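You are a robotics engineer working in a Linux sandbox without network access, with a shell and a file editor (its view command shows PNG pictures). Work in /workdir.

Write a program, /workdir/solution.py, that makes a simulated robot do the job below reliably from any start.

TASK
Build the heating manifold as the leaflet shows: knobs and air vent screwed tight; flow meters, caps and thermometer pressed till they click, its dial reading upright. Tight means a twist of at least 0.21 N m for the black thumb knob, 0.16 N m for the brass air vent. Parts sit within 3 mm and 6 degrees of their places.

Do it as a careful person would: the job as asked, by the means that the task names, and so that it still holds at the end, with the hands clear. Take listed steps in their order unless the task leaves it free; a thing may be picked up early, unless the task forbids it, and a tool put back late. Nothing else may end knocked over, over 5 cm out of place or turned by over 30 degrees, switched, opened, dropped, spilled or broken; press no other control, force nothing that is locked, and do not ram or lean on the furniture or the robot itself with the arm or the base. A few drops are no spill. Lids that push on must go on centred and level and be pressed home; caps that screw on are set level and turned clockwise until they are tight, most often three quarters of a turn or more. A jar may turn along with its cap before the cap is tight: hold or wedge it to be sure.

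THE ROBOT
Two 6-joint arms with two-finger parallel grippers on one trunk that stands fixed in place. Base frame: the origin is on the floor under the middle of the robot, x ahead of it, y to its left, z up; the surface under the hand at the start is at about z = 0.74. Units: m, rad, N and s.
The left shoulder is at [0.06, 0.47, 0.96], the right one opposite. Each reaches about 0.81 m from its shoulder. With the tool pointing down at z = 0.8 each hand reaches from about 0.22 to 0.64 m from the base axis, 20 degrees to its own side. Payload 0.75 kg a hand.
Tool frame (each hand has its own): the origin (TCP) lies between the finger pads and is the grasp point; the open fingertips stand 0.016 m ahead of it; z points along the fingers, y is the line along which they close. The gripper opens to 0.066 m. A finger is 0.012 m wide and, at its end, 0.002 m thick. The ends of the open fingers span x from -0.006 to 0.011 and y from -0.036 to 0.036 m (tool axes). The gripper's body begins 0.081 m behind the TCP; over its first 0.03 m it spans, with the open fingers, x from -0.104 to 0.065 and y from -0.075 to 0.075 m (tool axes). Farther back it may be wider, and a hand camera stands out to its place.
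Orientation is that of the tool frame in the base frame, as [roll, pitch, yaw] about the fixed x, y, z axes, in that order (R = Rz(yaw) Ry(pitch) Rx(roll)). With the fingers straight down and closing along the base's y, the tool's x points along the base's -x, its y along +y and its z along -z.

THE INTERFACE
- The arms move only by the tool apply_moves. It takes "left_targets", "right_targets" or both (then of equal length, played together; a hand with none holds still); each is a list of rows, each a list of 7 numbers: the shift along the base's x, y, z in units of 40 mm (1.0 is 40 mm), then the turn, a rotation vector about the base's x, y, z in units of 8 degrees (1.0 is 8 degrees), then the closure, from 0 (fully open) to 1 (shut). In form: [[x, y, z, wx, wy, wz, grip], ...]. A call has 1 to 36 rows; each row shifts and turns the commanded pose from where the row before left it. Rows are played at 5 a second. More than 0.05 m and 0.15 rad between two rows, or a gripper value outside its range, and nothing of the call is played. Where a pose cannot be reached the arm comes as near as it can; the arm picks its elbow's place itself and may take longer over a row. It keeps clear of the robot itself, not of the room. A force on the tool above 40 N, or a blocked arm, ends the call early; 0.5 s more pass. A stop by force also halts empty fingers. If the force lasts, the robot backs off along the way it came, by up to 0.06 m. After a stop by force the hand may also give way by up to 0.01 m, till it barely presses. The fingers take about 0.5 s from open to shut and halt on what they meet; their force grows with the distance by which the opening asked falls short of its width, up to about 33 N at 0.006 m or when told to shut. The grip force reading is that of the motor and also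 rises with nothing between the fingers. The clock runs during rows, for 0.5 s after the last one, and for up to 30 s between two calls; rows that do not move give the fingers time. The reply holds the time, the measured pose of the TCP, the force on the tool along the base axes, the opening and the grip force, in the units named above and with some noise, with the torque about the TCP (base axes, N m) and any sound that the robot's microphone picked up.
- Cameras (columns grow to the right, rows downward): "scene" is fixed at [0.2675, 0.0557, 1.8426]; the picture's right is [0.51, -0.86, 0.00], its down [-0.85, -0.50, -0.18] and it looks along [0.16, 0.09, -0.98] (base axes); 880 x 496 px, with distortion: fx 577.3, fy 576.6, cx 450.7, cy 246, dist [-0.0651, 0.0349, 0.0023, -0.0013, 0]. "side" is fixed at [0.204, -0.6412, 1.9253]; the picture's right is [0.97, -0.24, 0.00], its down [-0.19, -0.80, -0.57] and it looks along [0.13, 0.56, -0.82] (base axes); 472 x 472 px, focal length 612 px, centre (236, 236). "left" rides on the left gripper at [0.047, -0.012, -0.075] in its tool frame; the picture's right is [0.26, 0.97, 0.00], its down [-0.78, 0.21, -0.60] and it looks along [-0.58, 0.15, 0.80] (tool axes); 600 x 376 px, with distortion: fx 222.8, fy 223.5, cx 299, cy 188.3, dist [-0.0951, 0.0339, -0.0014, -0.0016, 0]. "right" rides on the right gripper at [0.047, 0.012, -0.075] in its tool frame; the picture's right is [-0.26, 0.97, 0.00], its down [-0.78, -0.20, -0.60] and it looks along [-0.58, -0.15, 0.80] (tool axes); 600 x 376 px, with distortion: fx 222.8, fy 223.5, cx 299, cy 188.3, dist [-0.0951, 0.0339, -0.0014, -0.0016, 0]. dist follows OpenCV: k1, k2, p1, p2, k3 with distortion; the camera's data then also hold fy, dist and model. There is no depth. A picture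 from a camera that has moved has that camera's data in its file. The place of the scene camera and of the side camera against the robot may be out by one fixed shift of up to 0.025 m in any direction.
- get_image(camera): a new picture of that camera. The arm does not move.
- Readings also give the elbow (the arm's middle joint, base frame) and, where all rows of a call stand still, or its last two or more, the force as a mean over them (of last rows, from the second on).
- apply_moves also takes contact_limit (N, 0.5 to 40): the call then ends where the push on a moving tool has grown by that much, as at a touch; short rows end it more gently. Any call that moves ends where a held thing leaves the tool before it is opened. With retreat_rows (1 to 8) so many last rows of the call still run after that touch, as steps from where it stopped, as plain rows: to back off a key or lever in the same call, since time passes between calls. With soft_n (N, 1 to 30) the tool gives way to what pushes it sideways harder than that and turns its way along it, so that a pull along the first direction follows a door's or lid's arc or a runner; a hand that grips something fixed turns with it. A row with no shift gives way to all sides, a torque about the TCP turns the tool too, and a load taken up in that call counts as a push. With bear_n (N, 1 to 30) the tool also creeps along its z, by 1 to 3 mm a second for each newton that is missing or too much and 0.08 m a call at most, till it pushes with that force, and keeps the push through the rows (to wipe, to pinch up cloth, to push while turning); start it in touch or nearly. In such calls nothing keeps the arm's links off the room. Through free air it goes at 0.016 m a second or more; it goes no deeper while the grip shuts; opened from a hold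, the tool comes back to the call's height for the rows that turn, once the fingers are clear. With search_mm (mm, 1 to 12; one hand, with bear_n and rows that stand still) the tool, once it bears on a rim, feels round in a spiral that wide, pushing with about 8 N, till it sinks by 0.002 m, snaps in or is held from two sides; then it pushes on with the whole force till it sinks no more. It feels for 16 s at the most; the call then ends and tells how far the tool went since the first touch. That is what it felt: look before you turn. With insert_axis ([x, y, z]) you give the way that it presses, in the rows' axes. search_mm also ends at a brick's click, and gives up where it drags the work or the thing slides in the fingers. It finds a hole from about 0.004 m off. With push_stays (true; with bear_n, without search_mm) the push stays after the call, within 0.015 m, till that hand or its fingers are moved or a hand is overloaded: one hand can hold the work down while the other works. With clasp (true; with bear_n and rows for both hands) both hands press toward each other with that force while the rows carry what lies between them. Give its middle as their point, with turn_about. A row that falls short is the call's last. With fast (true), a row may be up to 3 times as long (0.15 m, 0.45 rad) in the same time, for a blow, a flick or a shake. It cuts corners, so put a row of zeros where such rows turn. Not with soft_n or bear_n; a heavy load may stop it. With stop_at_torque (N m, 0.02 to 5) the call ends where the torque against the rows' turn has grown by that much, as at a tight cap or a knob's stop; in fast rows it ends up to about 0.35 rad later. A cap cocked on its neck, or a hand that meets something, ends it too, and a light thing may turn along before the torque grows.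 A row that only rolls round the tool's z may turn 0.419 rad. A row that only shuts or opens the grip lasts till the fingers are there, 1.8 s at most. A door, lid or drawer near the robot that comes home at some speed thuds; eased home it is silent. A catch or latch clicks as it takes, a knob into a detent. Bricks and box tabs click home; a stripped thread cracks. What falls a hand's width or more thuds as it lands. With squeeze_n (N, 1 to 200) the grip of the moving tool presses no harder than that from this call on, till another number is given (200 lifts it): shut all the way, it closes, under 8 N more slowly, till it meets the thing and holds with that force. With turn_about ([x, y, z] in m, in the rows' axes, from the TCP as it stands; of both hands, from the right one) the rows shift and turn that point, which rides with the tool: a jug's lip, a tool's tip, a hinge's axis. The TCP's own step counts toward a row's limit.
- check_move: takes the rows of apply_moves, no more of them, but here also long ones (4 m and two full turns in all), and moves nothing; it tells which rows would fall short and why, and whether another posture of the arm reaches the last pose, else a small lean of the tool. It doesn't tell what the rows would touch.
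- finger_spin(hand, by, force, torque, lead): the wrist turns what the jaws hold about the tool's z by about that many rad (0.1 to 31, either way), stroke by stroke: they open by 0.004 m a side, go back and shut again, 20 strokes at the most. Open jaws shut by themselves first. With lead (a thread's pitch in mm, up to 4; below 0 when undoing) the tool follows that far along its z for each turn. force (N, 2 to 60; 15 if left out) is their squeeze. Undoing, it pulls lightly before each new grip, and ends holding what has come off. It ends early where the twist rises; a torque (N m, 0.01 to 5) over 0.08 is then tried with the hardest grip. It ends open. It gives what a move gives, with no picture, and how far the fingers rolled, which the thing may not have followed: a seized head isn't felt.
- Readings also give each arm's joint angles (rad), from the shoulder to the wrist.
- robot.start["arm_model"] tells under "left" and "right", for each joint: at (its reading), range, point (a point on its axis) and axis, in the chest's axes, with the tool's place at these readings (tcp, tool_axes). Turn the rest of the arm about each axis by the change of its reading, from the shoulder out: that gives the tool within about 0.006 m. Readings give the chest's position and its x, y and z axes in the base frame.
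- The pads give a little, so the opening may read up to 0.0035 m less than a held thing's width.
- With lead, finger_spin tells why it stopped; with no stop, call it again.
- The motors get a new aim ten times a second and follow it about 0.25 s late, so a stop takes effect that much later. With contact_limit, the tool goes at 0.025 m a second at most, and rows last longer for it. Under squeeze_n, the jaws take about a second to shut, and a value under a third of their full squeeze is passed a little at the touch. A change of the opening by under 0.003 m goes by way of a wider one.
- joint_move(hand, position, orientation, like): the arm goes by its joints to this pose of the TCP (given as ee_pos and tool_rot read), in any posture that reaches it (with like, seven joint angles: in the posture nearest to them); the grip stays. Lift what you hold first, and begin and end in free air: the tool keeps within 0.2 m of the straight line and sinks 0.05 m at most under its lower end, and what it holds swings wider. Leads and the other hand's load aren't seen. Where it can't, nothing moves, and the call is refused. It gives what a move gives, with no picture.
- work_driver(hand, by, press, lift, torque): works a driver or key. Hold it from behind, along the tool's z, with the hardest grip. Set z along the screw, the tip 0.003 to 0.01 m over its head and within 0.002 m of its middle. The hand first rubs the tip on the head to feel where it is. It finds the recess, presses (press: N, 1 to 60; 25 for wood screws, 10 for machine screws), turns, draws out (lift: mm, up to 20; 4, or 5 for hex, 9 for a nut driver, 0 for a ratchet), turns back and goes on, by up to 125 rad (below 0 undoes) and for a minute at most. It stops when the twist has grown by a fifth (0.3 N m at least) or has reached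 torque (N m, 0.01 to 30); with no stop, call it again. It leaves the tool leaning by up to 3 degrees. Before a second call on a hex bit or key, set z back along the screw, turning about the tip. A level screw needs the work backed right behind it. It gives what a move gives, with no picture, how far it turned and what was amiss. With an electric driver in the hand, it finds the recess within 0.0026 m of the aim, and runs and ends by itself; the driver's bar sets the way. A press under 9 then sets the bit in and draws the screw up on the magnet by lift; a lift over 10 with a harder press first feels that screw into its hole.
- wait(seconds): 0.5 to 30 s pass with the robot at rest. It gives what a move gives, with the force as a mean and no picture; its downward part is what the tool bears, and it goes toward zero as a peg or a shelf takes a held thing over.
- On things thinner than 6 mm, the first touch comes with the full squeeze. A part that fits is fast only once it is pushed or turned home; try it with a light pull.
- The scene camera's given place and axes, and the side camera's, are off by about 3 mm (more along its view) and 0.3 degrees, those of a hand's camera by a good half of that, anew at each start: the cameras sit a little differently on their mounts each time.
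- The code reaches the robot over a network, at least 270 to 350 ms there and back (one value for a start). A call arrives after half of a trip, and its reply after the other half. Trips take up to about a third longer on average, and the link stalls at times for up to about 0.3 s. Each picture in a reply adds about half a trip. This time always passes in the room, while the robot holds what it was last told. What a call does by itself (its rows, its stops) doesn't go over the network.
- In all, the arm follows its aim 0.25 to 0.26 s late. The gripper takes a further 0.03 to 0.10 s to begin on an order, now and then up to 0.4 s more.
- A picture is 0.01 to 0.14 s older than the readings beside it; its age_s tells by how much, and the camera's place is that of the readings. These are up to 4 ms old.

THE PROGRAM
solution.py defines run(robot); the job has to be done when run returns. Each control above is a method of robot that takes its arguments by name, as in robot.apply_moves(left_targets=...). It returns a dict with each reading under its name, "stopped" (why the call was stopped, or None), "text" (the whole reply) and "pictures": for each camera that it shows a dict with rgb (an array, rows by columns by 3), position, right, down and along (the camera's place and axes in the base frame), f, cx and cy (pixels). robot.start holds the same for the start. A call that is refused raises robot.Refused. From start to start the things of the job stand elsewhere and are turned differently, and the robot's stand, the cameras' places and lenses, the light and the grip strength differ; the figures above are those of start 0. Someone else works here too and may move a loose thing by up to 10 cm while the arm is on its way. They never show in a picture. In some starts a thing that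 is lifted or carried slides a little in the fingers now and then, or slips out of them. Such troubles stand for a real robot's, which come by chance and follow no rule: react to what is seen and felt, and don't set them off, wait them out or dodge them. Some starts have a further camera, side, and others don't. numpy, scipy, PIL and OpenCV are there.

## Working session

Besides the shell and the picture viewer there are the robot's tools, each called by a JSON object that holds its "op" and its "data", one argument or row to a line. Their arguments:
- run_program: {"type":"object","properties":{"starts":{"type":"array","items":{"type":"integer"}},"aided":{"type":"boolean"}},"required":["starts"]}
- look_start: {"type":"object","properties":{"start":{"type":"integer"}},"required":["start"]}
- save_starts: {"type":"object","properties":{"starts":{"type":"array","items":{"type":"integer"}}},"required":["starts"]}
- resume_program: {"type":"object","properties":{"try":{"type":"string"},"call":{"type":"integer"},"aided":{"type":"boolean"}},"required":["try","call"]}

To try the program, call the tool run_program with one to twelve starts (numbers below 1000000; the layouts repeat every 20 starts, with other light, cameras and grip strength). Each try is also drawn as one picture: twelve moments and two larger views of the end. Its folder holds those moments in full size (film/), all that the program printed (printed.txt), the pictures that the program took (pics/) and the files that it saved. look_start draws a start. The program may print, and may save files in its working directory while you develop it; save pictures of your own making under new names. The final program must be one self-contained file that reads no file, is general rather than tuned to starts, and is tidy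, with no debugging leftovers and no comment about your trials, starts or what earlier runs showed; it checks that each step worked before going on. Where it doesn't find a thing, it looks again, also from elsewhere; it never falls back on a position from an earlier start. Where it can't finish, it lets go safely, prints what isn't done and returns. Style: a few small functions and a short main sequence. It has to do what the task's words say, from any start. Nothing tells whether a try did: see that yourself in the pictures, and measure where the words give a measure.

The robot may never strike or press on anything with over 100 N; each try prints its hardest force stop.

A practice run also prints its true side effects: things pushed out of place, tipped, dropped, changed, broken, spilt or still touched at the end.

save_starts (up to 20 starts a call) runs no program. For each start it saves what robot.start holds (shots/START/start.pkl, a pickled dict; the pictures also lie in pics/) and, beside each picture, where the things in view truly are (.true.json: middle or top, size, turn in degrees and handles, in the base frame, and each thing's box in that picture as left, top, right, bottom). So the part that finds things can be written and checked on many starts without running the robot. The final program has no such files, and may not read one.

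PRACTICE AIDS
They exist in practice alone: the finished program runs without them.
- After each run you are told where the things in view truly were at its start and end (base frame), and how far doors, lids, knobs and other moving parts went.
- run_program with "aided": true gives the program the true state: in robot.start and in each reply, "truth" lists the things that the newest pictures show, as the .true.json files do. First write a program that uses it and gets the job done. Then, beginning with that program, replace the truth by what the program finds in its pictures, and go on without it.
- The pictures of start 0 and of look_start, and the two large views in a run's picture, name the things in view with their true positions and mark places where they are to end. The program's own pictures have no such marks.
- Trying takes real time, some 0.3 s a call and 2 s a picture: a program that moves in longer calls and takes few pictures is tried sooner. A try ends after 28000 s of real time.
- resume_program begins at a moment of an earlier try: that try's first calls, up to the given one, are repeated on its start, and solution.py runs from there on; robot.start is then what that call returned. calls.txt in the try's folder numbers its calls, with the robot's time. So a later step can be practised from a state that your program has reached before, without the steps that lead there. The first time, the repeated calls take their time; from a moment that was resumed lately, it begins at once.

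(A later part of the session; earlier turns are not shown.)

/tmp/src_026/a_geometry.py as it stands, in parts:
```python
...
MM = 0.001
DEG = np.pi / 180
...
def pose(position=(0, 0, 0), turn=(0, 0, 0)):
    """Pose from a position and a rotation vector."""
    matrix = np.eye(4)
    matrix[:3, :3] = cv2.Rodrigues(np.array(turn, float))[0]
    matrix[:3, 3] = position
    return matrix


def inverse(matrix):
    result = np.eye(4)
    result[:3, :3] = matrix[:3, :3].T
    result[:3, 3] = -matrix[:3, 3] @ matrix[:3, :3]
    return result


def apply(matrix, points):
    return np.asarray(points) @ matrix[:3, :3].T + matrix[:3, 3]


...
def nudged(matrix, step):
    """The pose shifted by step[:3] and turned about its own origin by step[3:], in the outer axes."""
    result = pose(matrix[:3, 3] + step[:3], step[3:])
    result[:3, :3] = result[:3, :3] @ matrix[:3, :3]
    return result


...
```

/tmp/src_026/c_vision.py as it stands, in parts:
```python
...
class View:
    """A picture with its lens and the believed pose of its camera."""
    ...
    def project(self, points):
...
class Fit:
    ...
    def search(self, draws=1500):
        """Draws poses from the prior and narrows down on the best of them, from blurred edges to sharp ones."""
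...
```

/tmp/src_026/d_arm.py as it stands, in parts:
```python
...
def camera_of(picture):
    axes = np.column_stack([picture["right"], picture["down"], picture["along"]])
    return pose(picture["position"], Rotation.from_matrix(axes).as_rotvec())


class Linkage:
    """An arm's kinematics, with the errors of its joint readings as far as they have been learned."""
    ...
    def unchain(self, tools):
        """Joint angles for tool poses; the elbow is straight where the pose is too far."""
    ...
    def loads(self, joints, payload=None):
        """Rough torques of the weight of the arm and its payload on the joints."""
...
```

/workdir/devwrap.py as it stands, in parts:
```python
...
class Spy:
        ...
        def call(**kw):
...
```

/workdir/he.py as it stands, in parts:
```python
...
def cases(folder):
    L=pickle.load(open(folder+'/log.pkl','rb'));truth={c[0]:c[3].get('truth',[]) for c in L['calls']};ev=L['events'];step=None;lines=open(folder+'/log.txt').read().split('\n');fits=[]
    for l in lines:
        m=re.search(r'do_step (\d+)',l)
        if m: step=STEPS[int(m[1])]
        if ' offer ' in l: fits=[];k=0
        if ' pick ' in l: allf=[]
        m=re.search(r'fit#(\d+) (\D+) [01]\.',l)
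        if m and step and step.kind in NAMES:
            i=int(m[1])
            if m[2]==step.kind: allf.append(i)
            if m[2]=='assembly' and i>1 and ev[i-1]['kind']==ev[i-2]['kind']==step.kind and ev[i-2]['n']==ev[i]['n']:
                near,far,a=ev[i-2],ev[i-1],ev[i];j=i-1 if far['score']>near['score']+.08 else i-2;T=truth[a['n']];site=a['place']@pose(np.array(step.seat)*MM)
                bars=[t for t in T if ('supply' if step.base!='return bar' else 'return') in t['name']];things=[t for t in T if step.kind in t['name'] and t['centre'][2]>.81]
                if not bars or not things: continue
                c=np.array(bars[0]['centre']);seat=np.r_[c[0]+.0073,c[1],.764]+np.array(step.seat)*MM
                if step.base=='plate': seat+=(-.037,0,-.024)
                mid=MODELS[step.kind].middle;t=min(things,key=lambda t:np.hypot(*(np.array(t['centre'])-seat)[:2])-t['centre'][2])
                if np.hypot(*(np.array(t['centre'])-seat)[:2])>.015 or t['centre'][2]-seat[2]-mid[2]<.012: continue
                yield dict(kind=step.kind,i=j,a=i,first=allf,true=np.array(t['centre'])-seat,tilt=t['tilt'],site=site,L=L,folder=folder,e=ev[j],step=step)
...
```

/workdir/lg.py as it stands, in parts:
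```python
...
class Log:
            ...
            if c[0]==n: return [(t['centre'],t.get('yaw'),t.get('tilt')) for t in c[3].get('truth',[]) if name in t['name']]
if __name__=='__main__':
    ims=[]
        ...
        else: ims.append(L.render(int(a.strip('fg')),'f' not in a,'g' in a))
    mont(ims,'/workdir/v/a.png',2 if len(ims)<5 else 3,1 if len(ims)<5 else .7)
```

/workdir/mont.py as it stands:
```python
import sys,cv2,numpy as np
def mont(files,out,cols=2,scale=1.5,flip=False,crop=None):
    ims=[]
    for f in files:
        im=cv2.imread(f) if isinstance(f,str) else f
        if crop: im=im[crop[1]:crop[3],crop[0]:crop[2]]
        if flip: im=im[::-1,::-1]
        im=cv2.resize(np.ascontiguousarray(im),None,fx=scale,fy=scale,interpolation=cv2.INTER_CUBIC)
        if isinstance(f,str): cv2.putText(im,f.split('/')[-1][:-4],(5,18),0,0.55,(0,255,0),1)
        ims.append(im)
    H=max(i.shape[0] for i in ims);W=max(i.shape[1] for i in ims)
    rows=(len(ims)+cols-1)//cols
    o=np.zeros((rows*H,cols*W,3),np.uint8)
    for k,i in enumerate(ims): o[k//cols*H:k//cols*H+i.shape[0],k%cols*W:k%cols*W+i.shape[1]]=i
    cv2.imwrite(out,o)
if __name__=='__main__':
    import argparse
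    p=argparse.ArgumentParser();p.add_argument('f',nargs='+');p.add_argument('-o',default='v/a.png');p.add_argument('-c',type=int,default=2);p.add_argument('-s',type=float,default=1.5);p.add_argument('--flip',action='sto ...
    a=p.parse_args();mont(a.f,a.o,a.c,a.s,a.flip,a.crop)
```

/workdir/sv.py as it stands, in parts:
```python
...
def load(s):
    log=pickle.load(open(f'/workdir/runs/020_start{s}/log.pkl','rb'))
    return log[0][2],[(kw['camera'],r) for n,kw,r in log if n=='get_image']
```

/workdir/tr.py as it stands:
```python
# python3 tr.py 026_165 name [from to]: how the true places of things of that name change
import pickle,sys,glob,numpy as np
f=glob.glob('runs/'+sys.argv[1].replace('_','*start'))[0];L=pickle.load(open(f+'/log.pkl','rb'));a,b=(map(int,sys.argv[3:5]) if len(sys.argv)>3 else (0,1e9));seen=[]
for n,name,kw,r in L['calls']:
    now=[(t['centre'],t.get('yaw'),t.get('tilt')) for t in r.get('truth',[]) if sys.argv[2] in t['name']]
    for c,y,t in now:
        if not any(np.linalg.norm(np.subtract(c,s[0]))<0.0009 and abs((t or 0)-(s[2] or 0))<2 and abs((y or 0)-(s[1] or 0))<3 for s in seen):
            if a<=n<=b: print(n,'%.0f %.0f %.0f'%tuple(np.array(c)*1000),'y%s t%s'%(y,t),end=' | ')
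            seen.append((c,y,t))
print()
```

```bash
cd /workdir && cat > tt.py <<'E'
# python3 tt.py 026_160 call [name]: the truth at (or last before) that call
import pickle,sys,glob,numpy as np
f=glob.glob('runs/'+sys.argv[1].replace('_','*start'))[0];L=pickle.load(open(f+'/log.pkl','rb'));n0=int(sys.argv[2]);name=sys.argv[3] if len(sys.argv)>3 else ''
c=[c for c in L['calls'] if c[0]<=n0 and c[3].get('truth')][-1];print(c[0],c[1],c[2].get('camera',''),end=': ')
for t in c[3]['truth']:
    if name in t['name']: print(t['name'][:14],'%.0f %.0f %.0f'%tuple(np.array(t['centre'])*1000),'y%s t%s'%(t.get('yaw'),t.get('tilt')),np.round(np.array(t['size'])*1000) if name else '',end=' | ')
print()
E
python3 tt.py 026_160 995 insert; python3 tt.py 026_160 1195 insert; ./ll 026 160 990 1029 | grep -a -e travel | head -3; python3 - <<'E'
import pickle
L=pickle.load(open('runs/026_start160/log.pkl','rb'))
print([(c[0],c[2]['camera']) for c in L['calls'] if c[1]=='get_image' and 985<c[0]<1030])
E
```

```text
995 get_image scene: brass valve in 489 141 809 y-74.0 t0 [19. 19. 29.] | brass valve in 538 268 751 y-102.0 t180 [19. 19. 29.] | brass valve in 489 57 809 y-24.0 t0 [19. 19. 29.] | brass valve in 525 49 762 y12.0 t74 [19. 19. 29.] | 
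1195 apply_moves : brass valve in 489 141 809 y-74.0 t0 [19. 19. 29.] | brass valve in 538 268 751 y-102.0 t180 [19. 19. 29.] | brass valve in 489 57 809 y-24.0 t0 [19. 19. 29.] | brass valve in 525 49 762 y12.0 t74 [19. 19. 29.] | 
994 travel L (9.3 226.6 1008 y79) -> [-3.3 0.4 -11.3|0.5 1.6 -0.1]
996 travel R (380.8 -49 918.6|9.6 11.4 y-130) -> [1.8 1.2 11.1|0.8 -0.6 -0.4]
998 travel R (440.1 -88.7 918.6|1.3 14.9 y-95) -> [0.3 -2.9 0.9|-0.3 -1.1 0]
[(995, 'scene'), (997, 'right'), (999, 'right'), (1001, 'right'), (1003, 'right'), (1005, 'right'), (1007, 'right'), (1009, 'right'), (1012, 'left'), (1014, 'left'), (1016, 'left'), (1018, 'left'), (1020, 'left'), (1022, 'left'), (1024, 'left'), (1026, 'left'), (1028, 'left')]
```

```bash
cd /workdir && cat > lz.py <<'E'
# python3 lz.py 026_160 x,y,z(mm) half-width(mm) call... : crops of those calls' pictures round a point -> v/a.png
import sys;A=sys.argv[1:];sys.argv=sys.argv[:1]
exec(open('/workdir/lg.py').read().split("if __name__")[0])
L=Log(A[0]);P=np.array(A[1].split(','),float)*MM;R=float(A[2])*MM;ims=[]
cams={no[0]:cam for s in L.surveys for no,cam,_ in s['views']};cams.update({e['no'][0]:e['camera'] for e in L.events if e['no']})
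ns=[]
for a in A[3:]:
    if '-' in a: lo,hi=map(int,a.split('-'));ns+=[n for n in L.files if lo<=n<=hi]
    else: ns.append(int(a))
for n in ns:
    pic=L.pic((n,));v=View(pic,cams.get(n,camera_of(pic)));c=v.project(P);loc=apply(inverse(v.camera),P)
    if loc[2]<.02 or (c<0).any() or (c>v.size).any(): continue
    h=v.focal[0]*R/loc[2];W,H=400,300;sc=W/2/h;M=np.array([[sc,0,W/2-sc*c[0]],[0,sc,H/2-sc*c[1]]])
    im=cv2.warpAffine((255*(pic['rgb']/255.)**.75).astype(np.uint8),M,(W,H),flags=cv2.INTER_CUBIC);cv2.putText(im,'n%d'%n,(3,14),0,.5,(0,255,255),1);ims.append((sc,im[...,::-1].copy()))
if len(ims)>6 and any('-' in a for a in A[3:]): t=sorted(s for s,_ in ims)[5];ims=[i for i in ims if i[0]<=t]
mont([i for _,i in ims],'/workdir/v/a.png',3,1)
E
python3 lz.py 026_160 538,268,751 50 995-1028
```

```text
(no output)
```

View /workdir/v/a.png

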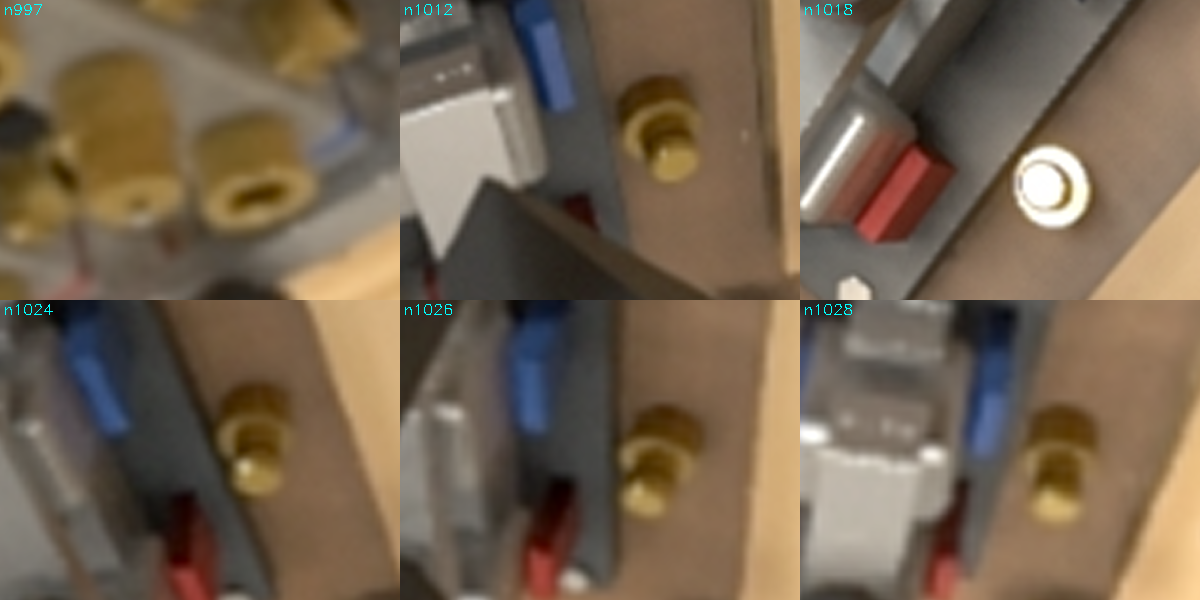

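```bash
cd /workdir && ./ll 026 161 34 90 170 | grep -av -e 'fit#' -e lower -e settle | tail -32; python3 tr.py 026_161 supply 30 100; echo; ./ll 026 173 425 450 170 | grep -av -e lower -e settle | tail -22;  python3 tr.py 026_173 supply 425 450
```

```text
37 flow meter(529.5 418.5 740.1|-0.1 0 y0) 0.46
37 flow meter(229.5 271.6 740|0 -0.1 y0) 0.32
37 -> cpu20
37 do_step 0
37 next_move 0 -> Move(5.5 knob(622.3 35 739.9 y0) L tilt36 w29 aside)
37 pick Move(5.5 knob(622.3 35 739.9 y0) L tilt36 w29 aside)
37 approach L knob(622.3 35 739.9 y0) (-1.4 1.2 23.5|26.8 -22.2 y140) 53
38 travel L (620.9 36.2 818.5|26.8 -22.2 y140) -> [6.6 -4.3 18.7|-0.8 -1.1 0.5]
52 -> (621.5 34.9 741.1|-0.3 0.1 y0)
53 shut L knob 29 -> w28.3 F[-11 9 4]
55 drop_off L False -> (310 -82 740 y0),(0 0 0 y-50)
55 set_down L (310 -82 740 y-50)
56 travel L (309.4 -77 796.2|0.6 -35.9 y89.5) -> [-1.2 -5.5 -5.2|0.6 -0.8 -0.5]
67 let_go L 39 -> 
68 next_move 0 -> Move(8.6 supply bar(380.8 15.4 740|-0.4 -0.1 y-177.7) L tilt10 w21 own)
68 pick Move(8.6 supply bar(380.8 15.4 740|-0.4 -0.1 y-177.7) L tilt10 w21 own)
68 approach L supply bar(380.8 15.4 740|-0.4 -0.1 y-177.7) (2.1 0 48.5|10 0 y180) 45
69 travel L (378.4 15.2 843.4|-9.6 -0.3 y2.3) -> [1 1.5 -2.8|-0.7 -2.7 0.2]
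77 -> (379.3 14.6 740.9|0.8 -0.3 y-177.6)
78 shut L supply bar 21 -> w21.3 F[-5 8 6]
80 drop_off L True -> (528.3 54.7 764 y-0.2),
80 mount L supply bar@(37, 0, 24) 
80 insert L supply bar@(37, 0, 24) 
81 !! apply_moves None | left hand out of reach, approached as far as the arm can: row 14 (row 14: the arm is stretched; short by 0.009 m and 0.14 rad)
82 !! apply_moves stopped in row 3 (left hand): the force on the tool passed its limit at 40 N  | 
82 TROUBLE in travel : stopped in row 3 (left hand): the force on the tool passed its limit at 40 N 
82 free_hands 
82 TROUBLE in drop_off : nowhere to put the supply bar
82 TROUBLE in drop_off : nowhere to put the supply bar
89 let_go L 32.1 -> 
90 travel L (9.3 226.6 1008 y79) -> [-0.9 1.6 -12.6|0.1 1.7 0.4]
90 survey 0
77 371 10 762 y92.0 t0 | 78 371 11 762 y92.0 t0 | 79 367 14 801 y91.0 t4 | 81 400 29 878 y134.0 t12 | 82 393 34 824 y140.0 t15 | 83 391 37 809 y141.0 t11 | 84 394 34 809 y141.0 t11 | 85 397 32 809 y141.0 t12 | 86 398 33 809 y141.0 t14 | 87 398 34 809 y141.0 t14 | 88 383 30 773 y152.0 t5 | 

436 pick Move(4 supply bar(386.1 65.5 739.5 y-168.6) L tilt25 w21 own)
436 approach L supply bar(386.1 65.5 739.5 y-168.6) (-0.2 0 48.7|25 0 y180) 45
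438 travel L (386.3 65.6 843.2|-24.5 -4.8 y11.4) -> [-4.4 -3.1 4.1|-1.3 -2.7 -0.2]
439 fit#167 supply bar 0.52/0.86 [1.8 0.3 1.4|0 1 0.3]
439 fit#168 supply bar 0.39/0.94 [1.8 0.3 1.2|0 0.9 0.1]
439 fit#169 supply bar 0.45/0.72 [1.6 0.4 1.7|0 0.9 0.2]
442 fit#170 supply bar 0.48/0.92 [0.1 0.1 0.2|0.1 -0.3 0]
442 fit#171 supply bar 0.37/0.96 [0.2 0.1 0.5|0 -0.2 0]
442 fit#172 supply bar 0.41/0.76 [0.2 0.1 0.4|0.2 -0.2 -0.1]
443 -> (388 65.9 741.1|0.6 0 y-168.3)
444 shut L supply bar 21 -> w21.3 F[1 0 7]
446 fit#173 supply bar 0.46/0.82 [1.4 0.1 -0.3|-0.1 -0.6 0.1]
446 fit#174 supply bar 0.46/0.82 [1.4 0.1 -0.3|-0.1 -0.6 0.1]
446 drop_off L True -> (572.7 38.7 764 y-0.1),
446 mount L supply bar@(37, 0, 24) 
446 insert L supply bar@(37, 0, 24) 
447 !! apply_moves None | left hand out of reach, approached as far as the arm can: row 32 (row 32: the arm is stretched; short by 0.009 m and 0.105 rad)
448 !! apply_moves stopped in row 6 (left hand): the force on the tool passed its limit at 40 N  | 
448 TROUBLE in travel : stopped in row 6 (left hand): the force on the tool passed its limit at 40 N 
448 free_hands 
448 TROUBLE in drop_off : nowhere to put the supply bar
448 TROUBLE in drop_off : nowhere to put the supply bar
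444 384 79 762 y102.0 t0 | 445 382 80 803 y99.0 t5 | 447 512 72 865 y-120.0 t20 | 448 507 75 792 y-117.0 t15 | 449 507 76 790 y-117.0 t15 | 450 508 75 790 y-117.0 t17 | 
```

```bash
cd /workdir && cat > /tmp/a.py <<'E'
import os;os.environ['OPENBLAS_NUM_THREADS']='1'
exec(open('core.py').read())
np.set_printoptions(precision=2,suppress=True,linewidth=200)
for f,ns in (('161',(81,82)),('173',(447,448))):
    L=pickle.load(open('runs/026_start%s/log.pkl'%f,'rb'));C={c[0]:c for c in L['calls']};K=Linkage(L['start'],'left')
    for n in ns:
        r=[c for c in L['calls'] if c[0]<n and 'left_ee_pos' in c[3]][-1][3]
        T=pose(r['left_ee_pos'],Rotation.from_euler('xyz',r['left_tool_rot']).as_rotvec());print(f,n,'from',np.array(r['left_joint angles']),'to',np.array(C[n][3]['left_joint angles']),C[n][3]['left_ee_pos'],C[n][3]['left_ft_force'])
        for i,row in enumerate(C[n][2]['left_targets']):
            T=nudged(T,np.r_[np.array(row[:3])*.04,np.array(row[3:6])*8*DEG]);q=K.unchain(T)
            if i%3==0: print('  ',i+1,T[:3,3],q,'%.1f'%K.loads(q,6)[1])
E
python3 - < /tmp/a.py
```

```text
161 81 from [ 0.94  1.    0.    0.74  0.15  1.56 -2.16] to [ 0.93  1.13  0.    0.21  0.06  1.91 -1.41] [0.392, 0.0096, 0.9023] [1.0, -0.5, -3.6]
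   1 [0.36 0.01 0.84] [ 0.94  1.    0.68  0.16  1.63 -2.15] 15.3
   4 [0.36 0.01 0.91] [ 0.95  1.02  0.42  0.16  1.87 -2.12] 15.3
   7 [0.36 0.01 0.91] [ 0.94  1.02  0.42  0.15  1.86 -2.01] 15.4
   10 [0.38 0.01 0.91] [ 0.93  1.03  0.42  0.12  1.83 -1.75] 15.5
   13 [0.39 0.01 0.91] [ 0.92  1.04  0.39  0.07  1.81 -1.41] 15.6
   16 [0.41 0.02 0.9 ] [ 0.9   1.05  0.36  0.03  1.8  -1.07] 15.7
   19 [0.42 0.02 0.9 ] [ 0.89  1.07  0.32  0.01  1.8  -0.86] 15.8
   22 [0.43 0.02 0.9 ] [ 0.88  1.1   0.27 -0.02  1.8  -0.65] 15.9
   25 [0.44 0.03 0.9 ] [ 0.87  1.13  0.2  -0.04  1.82 -0.44] 16.0
   28 [0.46 0.03 0.9 ] [ 0.86  1.13  0.2  -0.06  1.8  -0.23] 16.0
   31 [0.47 0.04 0.91] [ 0.84  1.13  0.2  -0.1   1.77  0.1 ] 16.1
   34 [0.49 0.04 0.91] [ 0.82  1.13  0.2  -0.13  1.74  0.44] 16.1
161 82 from [ 0.93  1.13  0.    0.21  0.06  1.91 -1.41] to [ 0.92  1.09  0.    0.46  0.06  1.76 -1.32] [0.39, 0.0172, 0.8542] [2.0, -2.7, -3.0]
   1 [0.4  0.01 0.9 ] [ 0.92  1.04  0.4   0.07  1.79 -1.35] 15.6
   4 [0.4  0.01 0.9 ] [ 0.9   0.97  0.53  0.07  1.7  -1.26] 15.5
   7 [0.4  0.01 0.86] [ 0.91  0.98  0.66  0.07  1.56 -1.27] 15.5
173 447 from [ 0.73  0.93  0.    0.93  0.42  1.64 -2.29] to [ 0.78  1.19  0.    0.21 -0.17  1.66  0.2 ] [0.5192, 0.0637, 0.8733] [2.1, -2.3, -8.3]
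   1 [0.38 0.08 0.85] [ 0.73  0.93  0.88  0.42  1.7  -2.28] 14.5
   4 [0.38 0.08 0.91] [ 0.74  0.94  0.66  0.44  1.95 -2.22] 14.7
   7 [0.38 0.08 0.91] [ 0.74  0.94  0.65  0.41  1.93 -2.11] 14.7
   10 [0.4  0.07 0.9 ] [ 0.74  0.95  0.64  0.34  1.88 -1.86] 14.9
   13 [0.41 0.07 0.9 ] [ 0.75  0.95  0.63  0.26  1.81 -1.52] 15.1
   16 [0.44 0.07 0.89] [ 0.75  0.96  0.61  0.16  1.73 -1.12] 15.3
   19 [0.45 0.07 0.89] [ 0.76  0.97  0.59  0.11  1.69 -0.91] 15.4
   22 [0.46 0.07 0.89] [ 0.76  0.97  0.58  0.06  1.65 -0.7 ] 15.6
   25 [0.48 0.07 0.89] [ 0.76  0.98  0.56  0.01  1.61 -0.48] 15.7
   28 [0.5  0.07 0.89] [ 0.77  0.99  0.54 -0.08  1.55 -0.14] 15.9
   31 [0.52 0.06 0.89] [ 0.77  1.    0.51 -0.16  1.47  0.24] 16.1
   34 [0.54 0.06 0.9 ] [ 0.78  1.01  0.5  -0.23  1.4   0.54] 16.3
173 448 from [ 0.78  1.19  0.    0.21 -0.17  1.66  0.2 ] to [ 0.78  1.13  0.    0.52 -0.18  1.43  0.34] [0.5174, 0.066, 0.8151] [-5.1, 5.6, 1.4]
   1 [0.52 0.06 0.87] [ 0.78  1.13  0.32 -0.17  1.59  0.26] 16.4
   4 [0.52 0.06 0.85] [ 0.77  1.08  0.5  -0.17  1.44  0.32] 16.3
```

```bash
cd /workdir && ./ll 026 178 30 560 150 | grep -a -e next_move -e drop_off -e TROUBLE | cut -c1-120 | head -40; python3 tr.py 026_178 supply 30 260 | tr '|' '\n' | grep ' 762 ' | tr '\n' '|'; ls runs/026_start178/ runs/026_start178/film | head -30
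```

```text
37 next_move 0 -> Move(6.6 insert(660.9 116.1 740.1 y0) L tilt36 w18 aside)
53 drop_off L False -> (322 -150 740 y0),(0 0 0 y-20)
64 next_move 0 -> Move(8.1 cap(634.4 30.2 740.1|-0.1 0 y0) L tilt49 w28 aside)
84 drop_off L False -> (518 402 740 y0),(0 0 0 y130)
100 next_move 0 -> Move(9.5 supply bar(397.1 -5.2 740|-0.2 0 y180) R tilt36 w21 own)
116 drop_off R True -> (395.7 -261.6 740.1 y60),
132 next_move 0 -> Move(3.8 supply bar(396 -261 740.1 y59.3) R tilt41 w21 own)
145 drop_off R True -> (522 -301.4 740.1 y-90),
156 next_move 0 -> Move(3.9 supply bar(521.9 -301.5 740.1 y-89.9) R tilt41 w21 own)
167 drop_off R True -> (395.7 -263.6 740.1 y60),
180 next_move 0 -> Move(3.8 supply bar(394.9 -260.5 740.1 y59.9) R tilt41 w21 own)
189 drop_off R True -> (522 -301.4 740.1 y-90),
203 next_move 0 -> Move(3.9 supply bar(522.1 -300.6 740.1 y-89.8) R tilt41 w21 own)
212 drop_off R True -> (395.7 -263.6 740.1 y60),
229 next_move 0 -> Move(3.8 supply bar(396.5 -261.3 740.1 y59.2) R tilt41 w21 own)
239 drop_off R True -> (522 -301.4 740.1 y-90),
255 TROUBLE in do_step : the parts keep getting in the way
291 next_move 0 -> Move(17 supply bar(523.3 -301.4 739.9|-0.1 -0.4 y-90.5) R tilt10 w21 own)
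300 drop_off R True -> (380.6 -154 740.1 y180),
311 next_move 0 -> Move(16.6 supply bar(380.8 -154.3 740.1 y-179.7) R tilt0 w21 own)
321 drop_off R True -> (366.6 -194 740.1 y180),
334 next_move 0 -> Move(16.5 supply bar(365.8 -195 740.1 y179.9) R tilt0 w21 own)
343 drop_off R True -> (380.6 -154 740.1 y180),
356 next_move 0 -> Move(16.6 supply bar(379.6 -155.5 740.1 y-179.8) R tilt0 w21 own)
365 drop_off R True -> (366.6 -194 740.1 y180),
379 next_move 0 -> Move(16.5 supply bar(366.5 -194.3 740.1 y179.9) R tilt0 w21 own)
388 drop_off R True -> (380.6 -154 740.1 y180),
401 next_move 0 -> Move(16.6 supply bar(380.6 -154.5 740.1 y-179.9) R tilt0 w21 own)
413 drop_off R True -> (366.6 -194 740.1 y180),
426 next_move 0 -> Move(16.5 supply bar(366.6 -194.2 740.1 y179.9) R tilt0 w21 own)
435 drop_off R True -> (380.6 -154 740.1 y180),
448 next_move 0 -> Move(16.6 supply bar(380.2 -154.1 740.1 y-179.9) R tilt0 w21 own)
458 drop_off R True -> (366.6 -194 740.1 y180),
471 TROUBLE in do_step : the parts keep getting in the way
507 next_move 0 -> Move(16.7 supply bar(366.9 -192.8 740|0.1 -0.1 y179.9) R tilt0 w21 own)
523 drop_off R True -> (380.6 -154 740.1 y180),
536 next_move 0 -> Move(16.8 supply bar(380.4 -155.1 740.1 y179.9) R tilt0 w21 own)
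544 TROUBLE in shut : the fingers missed the supply bar
114 423 -2 762 y90.0 t0 | 127 413 -264 762 y-30.0 t1 | 128 413 -263 762 y-30.0 t0 | 143 414 -260 762 y-32.0 t1 | 151 541 -290 762 y-180.0 t0 | 153 542 -289 762 y-180.0 t0 | 165 543 -288 762 y179.0 t0 | 175 413 -266 762 y-30.0 t0 | 177 412 -265 762 y-30.0 t0 | 187 414 -261 762 y-31.0 t1 | 198 541 -289 762 y-180.0 t1 | 201 543 -288 762 y-179.0 t0 | 210 543 -289 762 y-180.0 t0 | 224 413 -265 762 y-31.0 t1 | 237 414 -263 762 y-31.0 t1 | 253 542 -290 762 y180.0 t0 |runs/026_start178/:
calls.txt
film
film.png
log.pkl
log.txt
pics
printed.txt
solution.py

runs/026_start178/film:
00_0s.png
01_51s.png
02_101s.png
03_189s.png
04_312s.png
05_491s.png
06_662s.png
07_862s.png
08_1021s.png
09_1207s.png
10_1494s.png
11_1667s.png
```

```bash
cd /workdir && cat t_plan.py tp.sh replay.py core.py t_find.py
```

```text
import os;os.environ['OPENBLAS_NUM_THREADS']='1'
exec(open('replay.py').read())
import sys
cv2.setNumThreads(1)
class Fk: pass
def bench_of(n):
    d=pickle.load(open(f'v/found{n}.pkl','rb'));r=Fk();r.start=pickle.load(open(f'shots/{n}/start.pkl','rb'));b=Bench(r)
    for a,e in zip(b.arms,d['errors']): a.errors=e
    b.plate=Thing('plate',d['plate']);b.fixed=[b.plate]+[Thing(k,p) for k,p,s in d['found'] if k=='rack'];b.loose=[Thing(k,p) for k,p,s in d['found'] if k!='rack'];b.foreign=d['foreign'];b.scenery=d['scenery'];b.scenery[:60]=np.where(b.scenery[:60]>.5,1,0);b.scenery[GRID[:,0,0]<PLATFORM_EDGE+np.mean([a.errors[12] for a in b.arms])]=PLATFORM_HEIGHT;return b
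def tilt(T): return np.degrees(np.arccos(np.clip(-T[2,2],-1,1)))
def simulate(n,verbose=False):
    b=bench_of(n);out=[];t=time.time();moves=0
    try:
      for i,step in enumerate(STEPS):
        for k in range(8):
            m=next_move(b,i);a=m.arm;a.move,a.held=m,inverse(m.grip);ld=abs(a.loads(a.joints_for(m.thing.place@m.grip),6)[1]);place,turn=m.router.drop_off(a,m.direct);moves+=1;own=place is m.router.goal
            T0=m.thing.place@m.grip;T1=place@turn@m.grip;g=m.router.ground
            c=[g.crowding(T[None],hand_points(m.width,m.width+GAP))[0] for T in (T0,T1)]
            line='%s%s:%s(%.0f,%.0f)%s c%.1f t%.0f'%('' if own else '~',a.name[0].upper(),m.thing.kind[:5],*(m.thing.middle[:2]*1000),'' if own else '->(%.0f,%.0f)'%tuple(place[:2,3]*1000),m.cost,tilt(T1))+(' crowd%s/%s'%tuple(c) if max(c)>1 else '')
            line+=" L%.1f q%.2f-%.2f"%(ld,a.joints_for(T0)[1],a.joints_for(T1)[1]) if m.thing.kind in BARS else ""
            if verbose or not own or m.cost>6.5 or max(c)>1 or m.thing.kind in BARS: out.append('%d.'%i+line)
            m.thing.place=place@turn
            if own: break
        else: raise Trouble('loop')
        m.thing.place=b.goal(step)@turn
        if step.kind in TORQUES:
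            s=best_stroke(b,m.thing)
            if verbose or s[3]<120: out.append('%d.stroke %s %s'%(i,s[0].name[0],s[1:]))
        m.thing.base=b.thing(step.base);b.loose.remove(m.thing);b.fixed.append(m.thing)
    except Trouble as e: out.append('TROUBLE %d %s'%(i,e))
    print(n,'moves',moves,'%.0fs'%(time.time()-t),' | '.join(out),flush=True);return b
if __name__=='__main__':
    for n in sys.argv[1:]: simulate(n,len(sys.argv)==2)
(python3 t_plan.py 120 121 122 123 124 125 126 127 128 129 > /tmp/o1 2>&1 &  python3 t_plan.py 130 131 132 133 134 135 136 137 138 139 > /tmp/o2 2>&1; wait); cat /tmp/o1 /tmp/o2 | python3 -c "
import sys,re
for l in sys.stdin:
    l=l.replace('np.int64','');l=re.sub(r'\d+\.stroke ([lr]) \[(\d+), \(?[-\d]+\)?, (\d+)\]',r'S\3',l);l=re.sub(r'\d+\.~[LR]:[a-z ]*\([-\d,]*\)->\([-\d,]*\) c[0-4]\.\d t\d+(?= \||$)','~',l);print(l.strip().replace(' | ',' '))
"
exec(open('/workdir/core.py').read())
import glob,json,time,os,resource
from PIL import Image
def pic_files(folder): return [f for f in sorted(glob.glob(folder+'/pics/*.png'),key=lambda f:int(os.path.basename(f).split('_')[0])) if not os.path.basename(f).startswith('000_')]
def read_pic(f):
    p=json.load(open(f[:-4]+'.json'));p['rgb']=np.array(Image.open(f).convert('RGB'));return p
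class Replay:
    def __init__(s,folder):
        n=folder.rstrip('/').split('start')[-1];s.files=iter(pic_files(folder))
        s.start=pickle.load(open(f'/workdir/shots/{n}/start.pkl','rb')) if os.path.exists(f'/workdir/shots/{n}/start.pkl') else None
    def get_image(s,camera):
        f=next(s.files);assert camera in f,(camera,f);return {'pictures':{camera:read_pic(f)}}
def replay_views(folder):
    global travel,park
    keep=travel,park;travel=park=lambda *a:None
    b=Bench(Replay(folder));views=[b.overview()]+[v for arm in b.arms for v in b.tour(arm)]
    travel,park=keep
    b.scenery[GRID[:,0,0]<PLATFORM_EDGE+np.mean([a.errors[12] for a in b.arms])]=PLATFORM_HEIGHT;b.foreign|=b.scenery>0
    return b,views
WANT=[s.kind for s in STEPS]+['rack']
def rss(): return resource.getrusage(resource.RUSAGE_SELF).ru_maxrss/1024
import glob
exec(''.join(open(f).read() for f in sorted(glob.glob('/workdir/src/[a-h]_*.py'))))
from dev import camR,save,start,truth,Rot,pickle
def campose(p,R=None,T=None):
    M=np.eye(4);M[:3,:3]=camR(p) if R is None else R;M[:3,3]=p['position'] if T is None else T;return M
def draw(view,items,scale=2,crop=None,gamma=0.8,dot=2):
    im=cv2.resize((255*(view.picture['rgb']/255.)**gamma).astype(np.uint8),None,fx=scale,fy=scale,interpolation=cv2.INTER_CUBIC)
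    for k,(m,T) in enumerate(items):
        o=Outline(view,m,T,3000)
        for p,r in zip(o.pixels,o.rim):
            q=((p+0.5)*scale-0.5).round().astype(int); im[q[1]:q[1]+dot,q[0]:q[0]+dot]=(0,255,0) if r else (255,0,255)
    if crop is not None: im=im[max(0,int(crop[1]*scale)):int(crop[3]*scale),max(0,int(crop[0]*scale)):int(crop[2]*scale)]
    return np.ascontiguousarray(im[...,::-1])
def shape_fit(make,par,obs,free=None,rounds=(2,2,1.5,1.2,1,0.8,0.8,0.7),sig=1.0):
    """obs: list of [view,place,prior,guess]; joint fit of shape parameters and poses"""
    par=dict(par);keys=free or list(par);p0=dict(par)
    for reach in rounds:
        m=make(par);D=[]
        for k in keys:
            m2=make({**par,k:par[k]+1e-3}); D.append((m2.points-m.points)/1e-3 if m2.points.shape==m.points.shape else 0*m.points)
        D=np.stack(D,-1);n=len(keys);H=np.eye(n)/sig**2*0.1;g=-0.1*np.array([par[k]-p0[k] for k in keys])/sig**2;back=[]
        for ob in obs:
            v,T,pr,G=ob;o=Outline(v,m,T,800)
            if len(o.index)<12: back.append(None);continue
            off,w=o.offsets(v,reach);A=np.einsum('ni,nij->nj',o.normals,o.motion);B=np.einsum('nj,njk->nk',A[:,:3]@T[:3,:3],D[o.index]);w=w*min(1,o.stride/8)/0.25
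            S=np.linalg.inv(pr+1e-14*np.eye(6));Haa=(A.T*w)@A+S;Hab=(A.T*w)@B;ga=(A.T*w)@off-S@difference(T,G);K=np.linalg.inv(Haa)
            H+=(B.T*w)@B-Hab.T@K@Hab;g+=(B.T*w)@off-Hab.T@K@ga;back.append((K,Hab,ga))
        dx=np.linalg.solve(H,g)
        for k,d in zip(keys,dx): par[k]+=d
        for ob,b in zip(obs,back):
            if b: ob[1]=nudged(ob[1],b[0]@(b[2]-b[1]@dx))
    sd=np.sqrt(np.diag(np.linalg.inv(H)))
    print(', '.join('%s=%.2f(%.2f)'%(k,par[k],s) for k,s in zip(keys,sd)))
    return par
CAM={'left':(( 0.047,-0.012,-0.075)),'right':(0.047,0.012,-0.075)}
def toolpose(r,h):
    M=np.eye(4);M[:3,:3]=Rot.from_euler('xyz',r[h+'_tool_rot']).as_matrix();M[:3,3]=r[h+'_ee_pos'];return M
def group_fit(make,par,groups,free=None,rounds=(3,2,2,1.5,1.2,1,0.8,0.8),sig=1.0):
    """groups: [[(view,arg),...],place,prior,guess]"""
    par=dict(par);keys=free or list(par);p0=dict(par)
    for reach in rounds:
        cache={};n=len(keys);H=np.eye(n)/sig**2*0.1;g=-0.1*np.array([par[k]-p0[k] for k in keys])/sig**2;back=[]
        for ob in groups:
            vs,T,pr,G=ob;S=np.linalg.inv(pr+1e-14*np.eye(6));Haa=S.copy();Hab=np.zeros((6,n));ga=-S@difference(T,G)
            for v,arg in vs:
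                if arg not in cache:
                    m=make(par,arg);D=[]
                    for k in keys:
                        m2=make({**par,k:par[k]+1e-3},arg); D.append((m2.points-m.points)/1e-3 if m2.points.shape==m.points.shape else 0*m.points)
                    cache[arg]=m,np.stack(D,-1)
                m,D=cache[arg];o=Outline(v,m,T,800)
                if len(o.index)<12: continue
                off,w=o.offsets(v,reach);A=np.einsum('ni,nij->nj',o.normals,o.motion);B=np.einsum('nj,njk->nk',A[:,:3]@T[:3,:3],D[o.index]);w=w*min(1,o.stride/8)/0.25
                Haa+=(A.T*w)@A;Hab+=(A.T*w)@B;ga+=(A.T*w)@off;H+=(B.T*w)@B;g+=(B.T*w)@off
            K=np.linalg.inv(Haa);H-=Hab.T@K@Hab;g-=Hab.T@K@ga;back.append((K,Hab,ga))
        dx=np.linalg.solve(H,g)
        for k,d in zip(keys,dx): par[k]+=d
        for ob,b in zip(groups,back): ob[1]=nudged(ob[1],b[0]@(b[2]-b[1]@dx))
    sd=np.sqrt(np.diag(np.linalg.inv(H)))
    print(', '.join('%s=%.2f(%.2f)'%(k,par[k],s) for k,s in zip(keys,sd)))
    return par
MOUNT={h:np.array([[s*0.256,-0.7758,-0.5767,0.0473],[0.9667,s*0.2054,s*0.1527,-s*0.0124],[0,-0.5966,0.8025,-0.0755],[0,0,0,1]]) for h,s in(('left',1),('right',-1))}
import os;os.environ['OPENBLAS_NUM_THREADS']='1'
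exec(open('replay.py').read())
import sys
cv2.setNumThreads(1)
KIND={'red-banded supply bar':'supply bar','blue-banded return bar':'return bar','clamp bridge':'bridge','brass valve insert':'insert','black thumb knob':'knob','flow meter':'flow meter','blue valve cap':'cap'}
def truths(n):
    out={}
    for f in glob.glob(f'shots/{n}/pics/*.true.json'):
        d=json.load(open(f));d=d if isinstance(d,list) else d.get('things',d)
        for t in d:
            if t['name'] in KIND: out[tuple(t['centre'])]=(KIND[t['name']],np.array(t['centre']),t)
    return list(out.values())
LOG=[];_c=candidates
def candidates(*a):
    for t in _c(*a): LOG.append(t);yield t
for folder in sys.argv[1:]:
    n=folder.split('start')[-1];LOG.clear();t=time.time()
    b,views=replay_views(folder);F=find(views,WANT,b.fixed,b.foreign)
    TT=truths(n);mid=lambda f:f.middle
    pairs=[min(((mid(f)-c)[:2] for f in F if f.kind==k),key=np.linalg.norm,default=np.ones(2)) for k,c,_ in TT];off=np.median(pairs,0)
    err=np.linalg.norm(pairs-off,axis=1)*1000
    fmt=lambda f:'%s%s %.2f'%(f.kind[:6],'' if f.upright else '/lying',f.score)
    R=sorted([f for f in LOG if f not in F and f.score],key=lambda f:-f.score)
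    M=[]
    for o in F:
        r=[f for f in R if f.kind!='rack' and f.clashes(o) and (f.kind!=o.kind or abs(f.place[2,2]-o.place[2,2])>.3 or 'bar' in f.kind and f.place[0,0]*o.place[0,0]<0) and o.kind!='rack']
        if r: M.append((o.score-r[0].score,fmt(o)+' vs '+fmt(r[0])))
    print(n,len(F),'%.0fs'%(time.time()-t),'maxerr %.1f of %d'%(err.max(),len(err)),'| low',*[fmt(f) for f in sorted(F,key=lambda f:f.score)[:3]],'| false',*[fmt(f)+str(f.middle[:2].round(2)) for f in R if f.kind!='rack' and not any(f.clashes(o) for o in F if o.kind!='rack')][:2],'| rival',*[m[1] for m in sorted(M)[:2]],'| lying',*[fmt(f) for f in F if not f.upright])
    for e,(k,c,t) in zip(err,TT):
        if e>5: print('   MISSED',k,c,t.get('tilt'),'%.0f'%e)
    if len(F)<21: print('   lacking',collections.Counter(WANT)-collections.Counter(f.kind for f in F))
    pickle.dump(dict(found=[(f.kind,f.place,f.score) for f in F],plate=b.plate.place,foreign=b.foreign,scenery=b.scenery,errors=[a.errors for a in b.arms]),open(f'v/found{n}.pkl','wb'))
```

```bash
cd /workdir && ./ll 026 168 676 720 130 | grep -av -e 'travel' | tail -42; python3 tr.py 026_168 meter 680 730
```

```text
683 swivel R -10 -> False (499.2 -41.3 850.7|0.9 36.8 y-87.6)w30.4 F[16 12 -5]
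685 let_go R 43 -> 
685 -> R
685 check_seat R vent(502 -39 799 y0) vent@(0, -84, 32)
686 fit#207 assembly 0.45/0.59 [-0.7 1 -1.6|0.1 0.5 -0.4]
686 fit#208 vent 0.44/0.90 [0.5 -0.4 -2.2|-1.1 -1.5 0]
686 -> cpu4
686 do_step 7
686 next_move 7 -> Move(1 flow meter(597.2 211.6 740|-0.1 0 y0) L tilt31 w19 own)
686 pick Move(1 flow meter(597.2 211.6 740|-0.1 0 y0) L tilt31 w19 own)
686 approach L flow meter(597.2 211.6 740|-0.1 0 y0) (-1 0.6 37.7|26.5 -14.9 y150) 43
689 fit#209 flow meter 0.51/1.00 [0.2 -1.1 0|-0.1 -0.3 0]
692 fit#210 flow meter 0.45/1.00 [0.3 -0.5 -0.6|-0.4 -0.3 0]
693 settle L (596.2 210.8 777|27.2 -15.4 y150) -> True [0.7 0.1 -1.2|0.5 -0.4 -0.1]
693 -> (597.7 209.9 739.4|-0.7 0.5 y0)
694 shut L flow meter 19 -> w18.5 F[-1 0 4]
696 fit#211 flow meter 0.44/0.90 [0.1 -1.6 0.6|-1.3 -0.9 -0.2]
696 fit#212 flow meter 0.34/0.90 [3.5 -2.1 -2.8|4.6 -0.9 0.8]
696 drop_off L True -> (501.6 3 796 y0.6),(0 0 0 y-20)
696 mount L flow meter@(0, -42, 31) (0 0 0 y-20)
696 insert L flow meter@(0, -42, 31) (0 0 0 y-20)
697 offer L flow meter@(0, -42, 31) (0 0 0 y-20)
698 lower L (501.6 3 795 y-19.4) 35 -> 34.79 [1.2 0.3 34.8|0.6 0.4 -0.1]w18.5 F[-1 1 2]
699 fit#213 flow meter 0.51/0.90 [2.1 -2 -3.2|1 1 0]
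699 fit#214 flow meter 0.52/0.90 [2.3 -2.3 -3.8|1.3 1.7 -2.8]
699 fit#215 assembly 0.59/0.37 [-0.7 -0.2 1.1|-0.2 -0.5 -0.1]
700 lower L (500.5 2.9 796.2|-0.5 0.2 y-19.5) 26 -> 28.32 [2.8 0.6 28.3|-0.3 0 0.3]w18.5 F[ 13 -12 -3]
701 fit#216 flow meter 0.52/0.90 [0.3 -0.5 -0.6|0.3 0.7 0.5]
701 fit#217 flow meter 0.52/0.90 [0.4 -0.4 -0.7|0.5 0.7 0.9]
701 fit#218 assembly 0.57/0.39 [-0.1 -0.3 0.6|-0.2 -0.7 -0.2]
701 -> (500.9 2.8 795.8|-0.7 0.2 y-19.6)
704 settle L (495.8 7.4 857.1|20.6 -23.7 y129.4) -> True [0 0.3 -1.2|0.3 0.5 0.1]
705 lower L (500.9 2.8 795.8|-0.7 0.2 y-19.6) 15 -> 9.876 [-0.8 0.8 9.9|0.2 -0.1 0]w18.5 F[1 0 4]
706 lower L (500.9 2.8 795.8|-0.7 0.2 y-19.6) 6 -> 9.812 [0.7 -0.8 9.8|-0.2 -0.5 0]w18.5 F[1 0 7]
707 lower L (500.9 2.8 795.8|-0.7 0.2 y-19.6) 1 -> 9.722 [2.5 -2.5 9.7|-0.8 -1.2 0.2]w18.5 F[ 1 -2 11]
712 press L -> False w18.5 F[ 5 -5 7] clicked False
714 let_go L 43 -> 
714 TROUBLE in mount : the flow meter did not click
714 free_hands 
715 survey 7
718 fit#219 assembly 0.48/0.85 [-0.9 0.1 -0.7|0 0 -0.2]
720 fit#220 assembly 0.50/0.94 [0.7 0.3 -0.1|0 -0.2 -0.3]
```

```bash
cd /workdir && cat > /tmp/a.py <<'E'
import re,glob,collections
out=collections.defaultdict(list)
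for f in sorted(glob.glob('runs/02[456]_*/log.txt')):
    lines=open(f,errors='replace').read().split('\n');kind=None;lows=[]
    for i,l in enumerate(lines):
        m=re.search(r' mount [LR] (.*?)@',l)
        if m: kind=m[1];lows=[]
        m=re.search(r'lower [LR] .*\) (-?\d+) -> (\S+) ',l)
        if m and kind: lows.append((int(m[1]),float(m[2])))
        if kind and (' let_go ' in l or ' press ' in l or 'TROUBLE' in l):
            out[kind].append((lows[-1][1] if lows else 99,len(lows),f[5:8]+'_'+f.split('start')[1][:3],'X' if 'clicked False' in l or 'TROUBLE' in l else ''));kind=None
for k,v in out.items():
    v.sort();print(k,len(v),'retries',sum(x[1]>5 for x in v),' '.join('%.1f%s'%(x[0],x[3]) for x in v[:2]+v[2:-10:max(1,len(v)//8)]),'|',' '.join('%.1f%s(%s)'%(x[0],x[3],x[2][4:]) for x in v[-10:]))
E
python3 - < /tmp/a.py
```

```text
supply bar 16 retries 4 -0.5 0.1 0.4 1.0 | 3.3(170) 4.1(171) 4.6(165) 8.0(161) 25.4X(149) 52.5X(140) 99.0X(140) 99.0X(141) 99.0X(161) 99.0X(173)
return bar 10 retries 0 -0.3 -0.2 | -0.3(169) -0.2(167) 0.1(161) 0.5(142) 0.7(160) 0.7(168) 1.3(170) 4.3(171) 5.4(165) 6.2(170)
bridge 20 retries 7 -0.9 -0.6 -0.3 -0.1 0.2 0.5 | 1.1(160) 1.3(167) 1.3(161) 1.6(170) 2.3(171) 3.5(142) 4.6(171) 5.4(165) 6.1(170) 99.0X(167)
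knob 19 retries 4 4.0 4.8 4.9 5.4 5.8 6.0 | 6.2(170) 6.3(170) 6.4(171) 6.6(169) 6.8(142) 7.2(168) 7.3(165) 7.5(160) 7.9(167) 8.3(160)
vent 8 retries 2 5.0 5.3 | 5.0(160) 5.3(170) 5.3(167) 5.6(169) 5.6(165) 5.6(142) 6.4(161) 7.8(168)
flow meter 34 retries 8 0.6 0.7 0.8 1.2 1.8 1.9 2.2 2.4 | 2.8(165) 3.1(160) 3.2(168) 3.2(168) 4.0(170) 5.5(167) 6.0(160) 9.7X(168) 11.3X(170) 99.0X(160)
insert 27 retries 0 2.6 2.6 3.1 3.6 4.0 4.6 5.0 | 5.4(170) 5.7(142) 6.0(142) 6.7(169) 7.0(167) 7.4(160) 7.4(170) 8.3(165) 9.2(161) 9.4(167)
cap 21 retries 1 1.2 1.3 1.4 1.9 2.2 2.4 4.0 | 4.1(167) 4.8(167) 6.9(142) 9.4(169) 10.7(167) 10.7(165) 11.4(167) 11.8(142) 12.3(142) 12.4X(165)
thermometer 5 retries 2 5.0 5.7 | 5.0(165) 5.7(169) 5.7(167) 5.8(142) 6.1(170)
```

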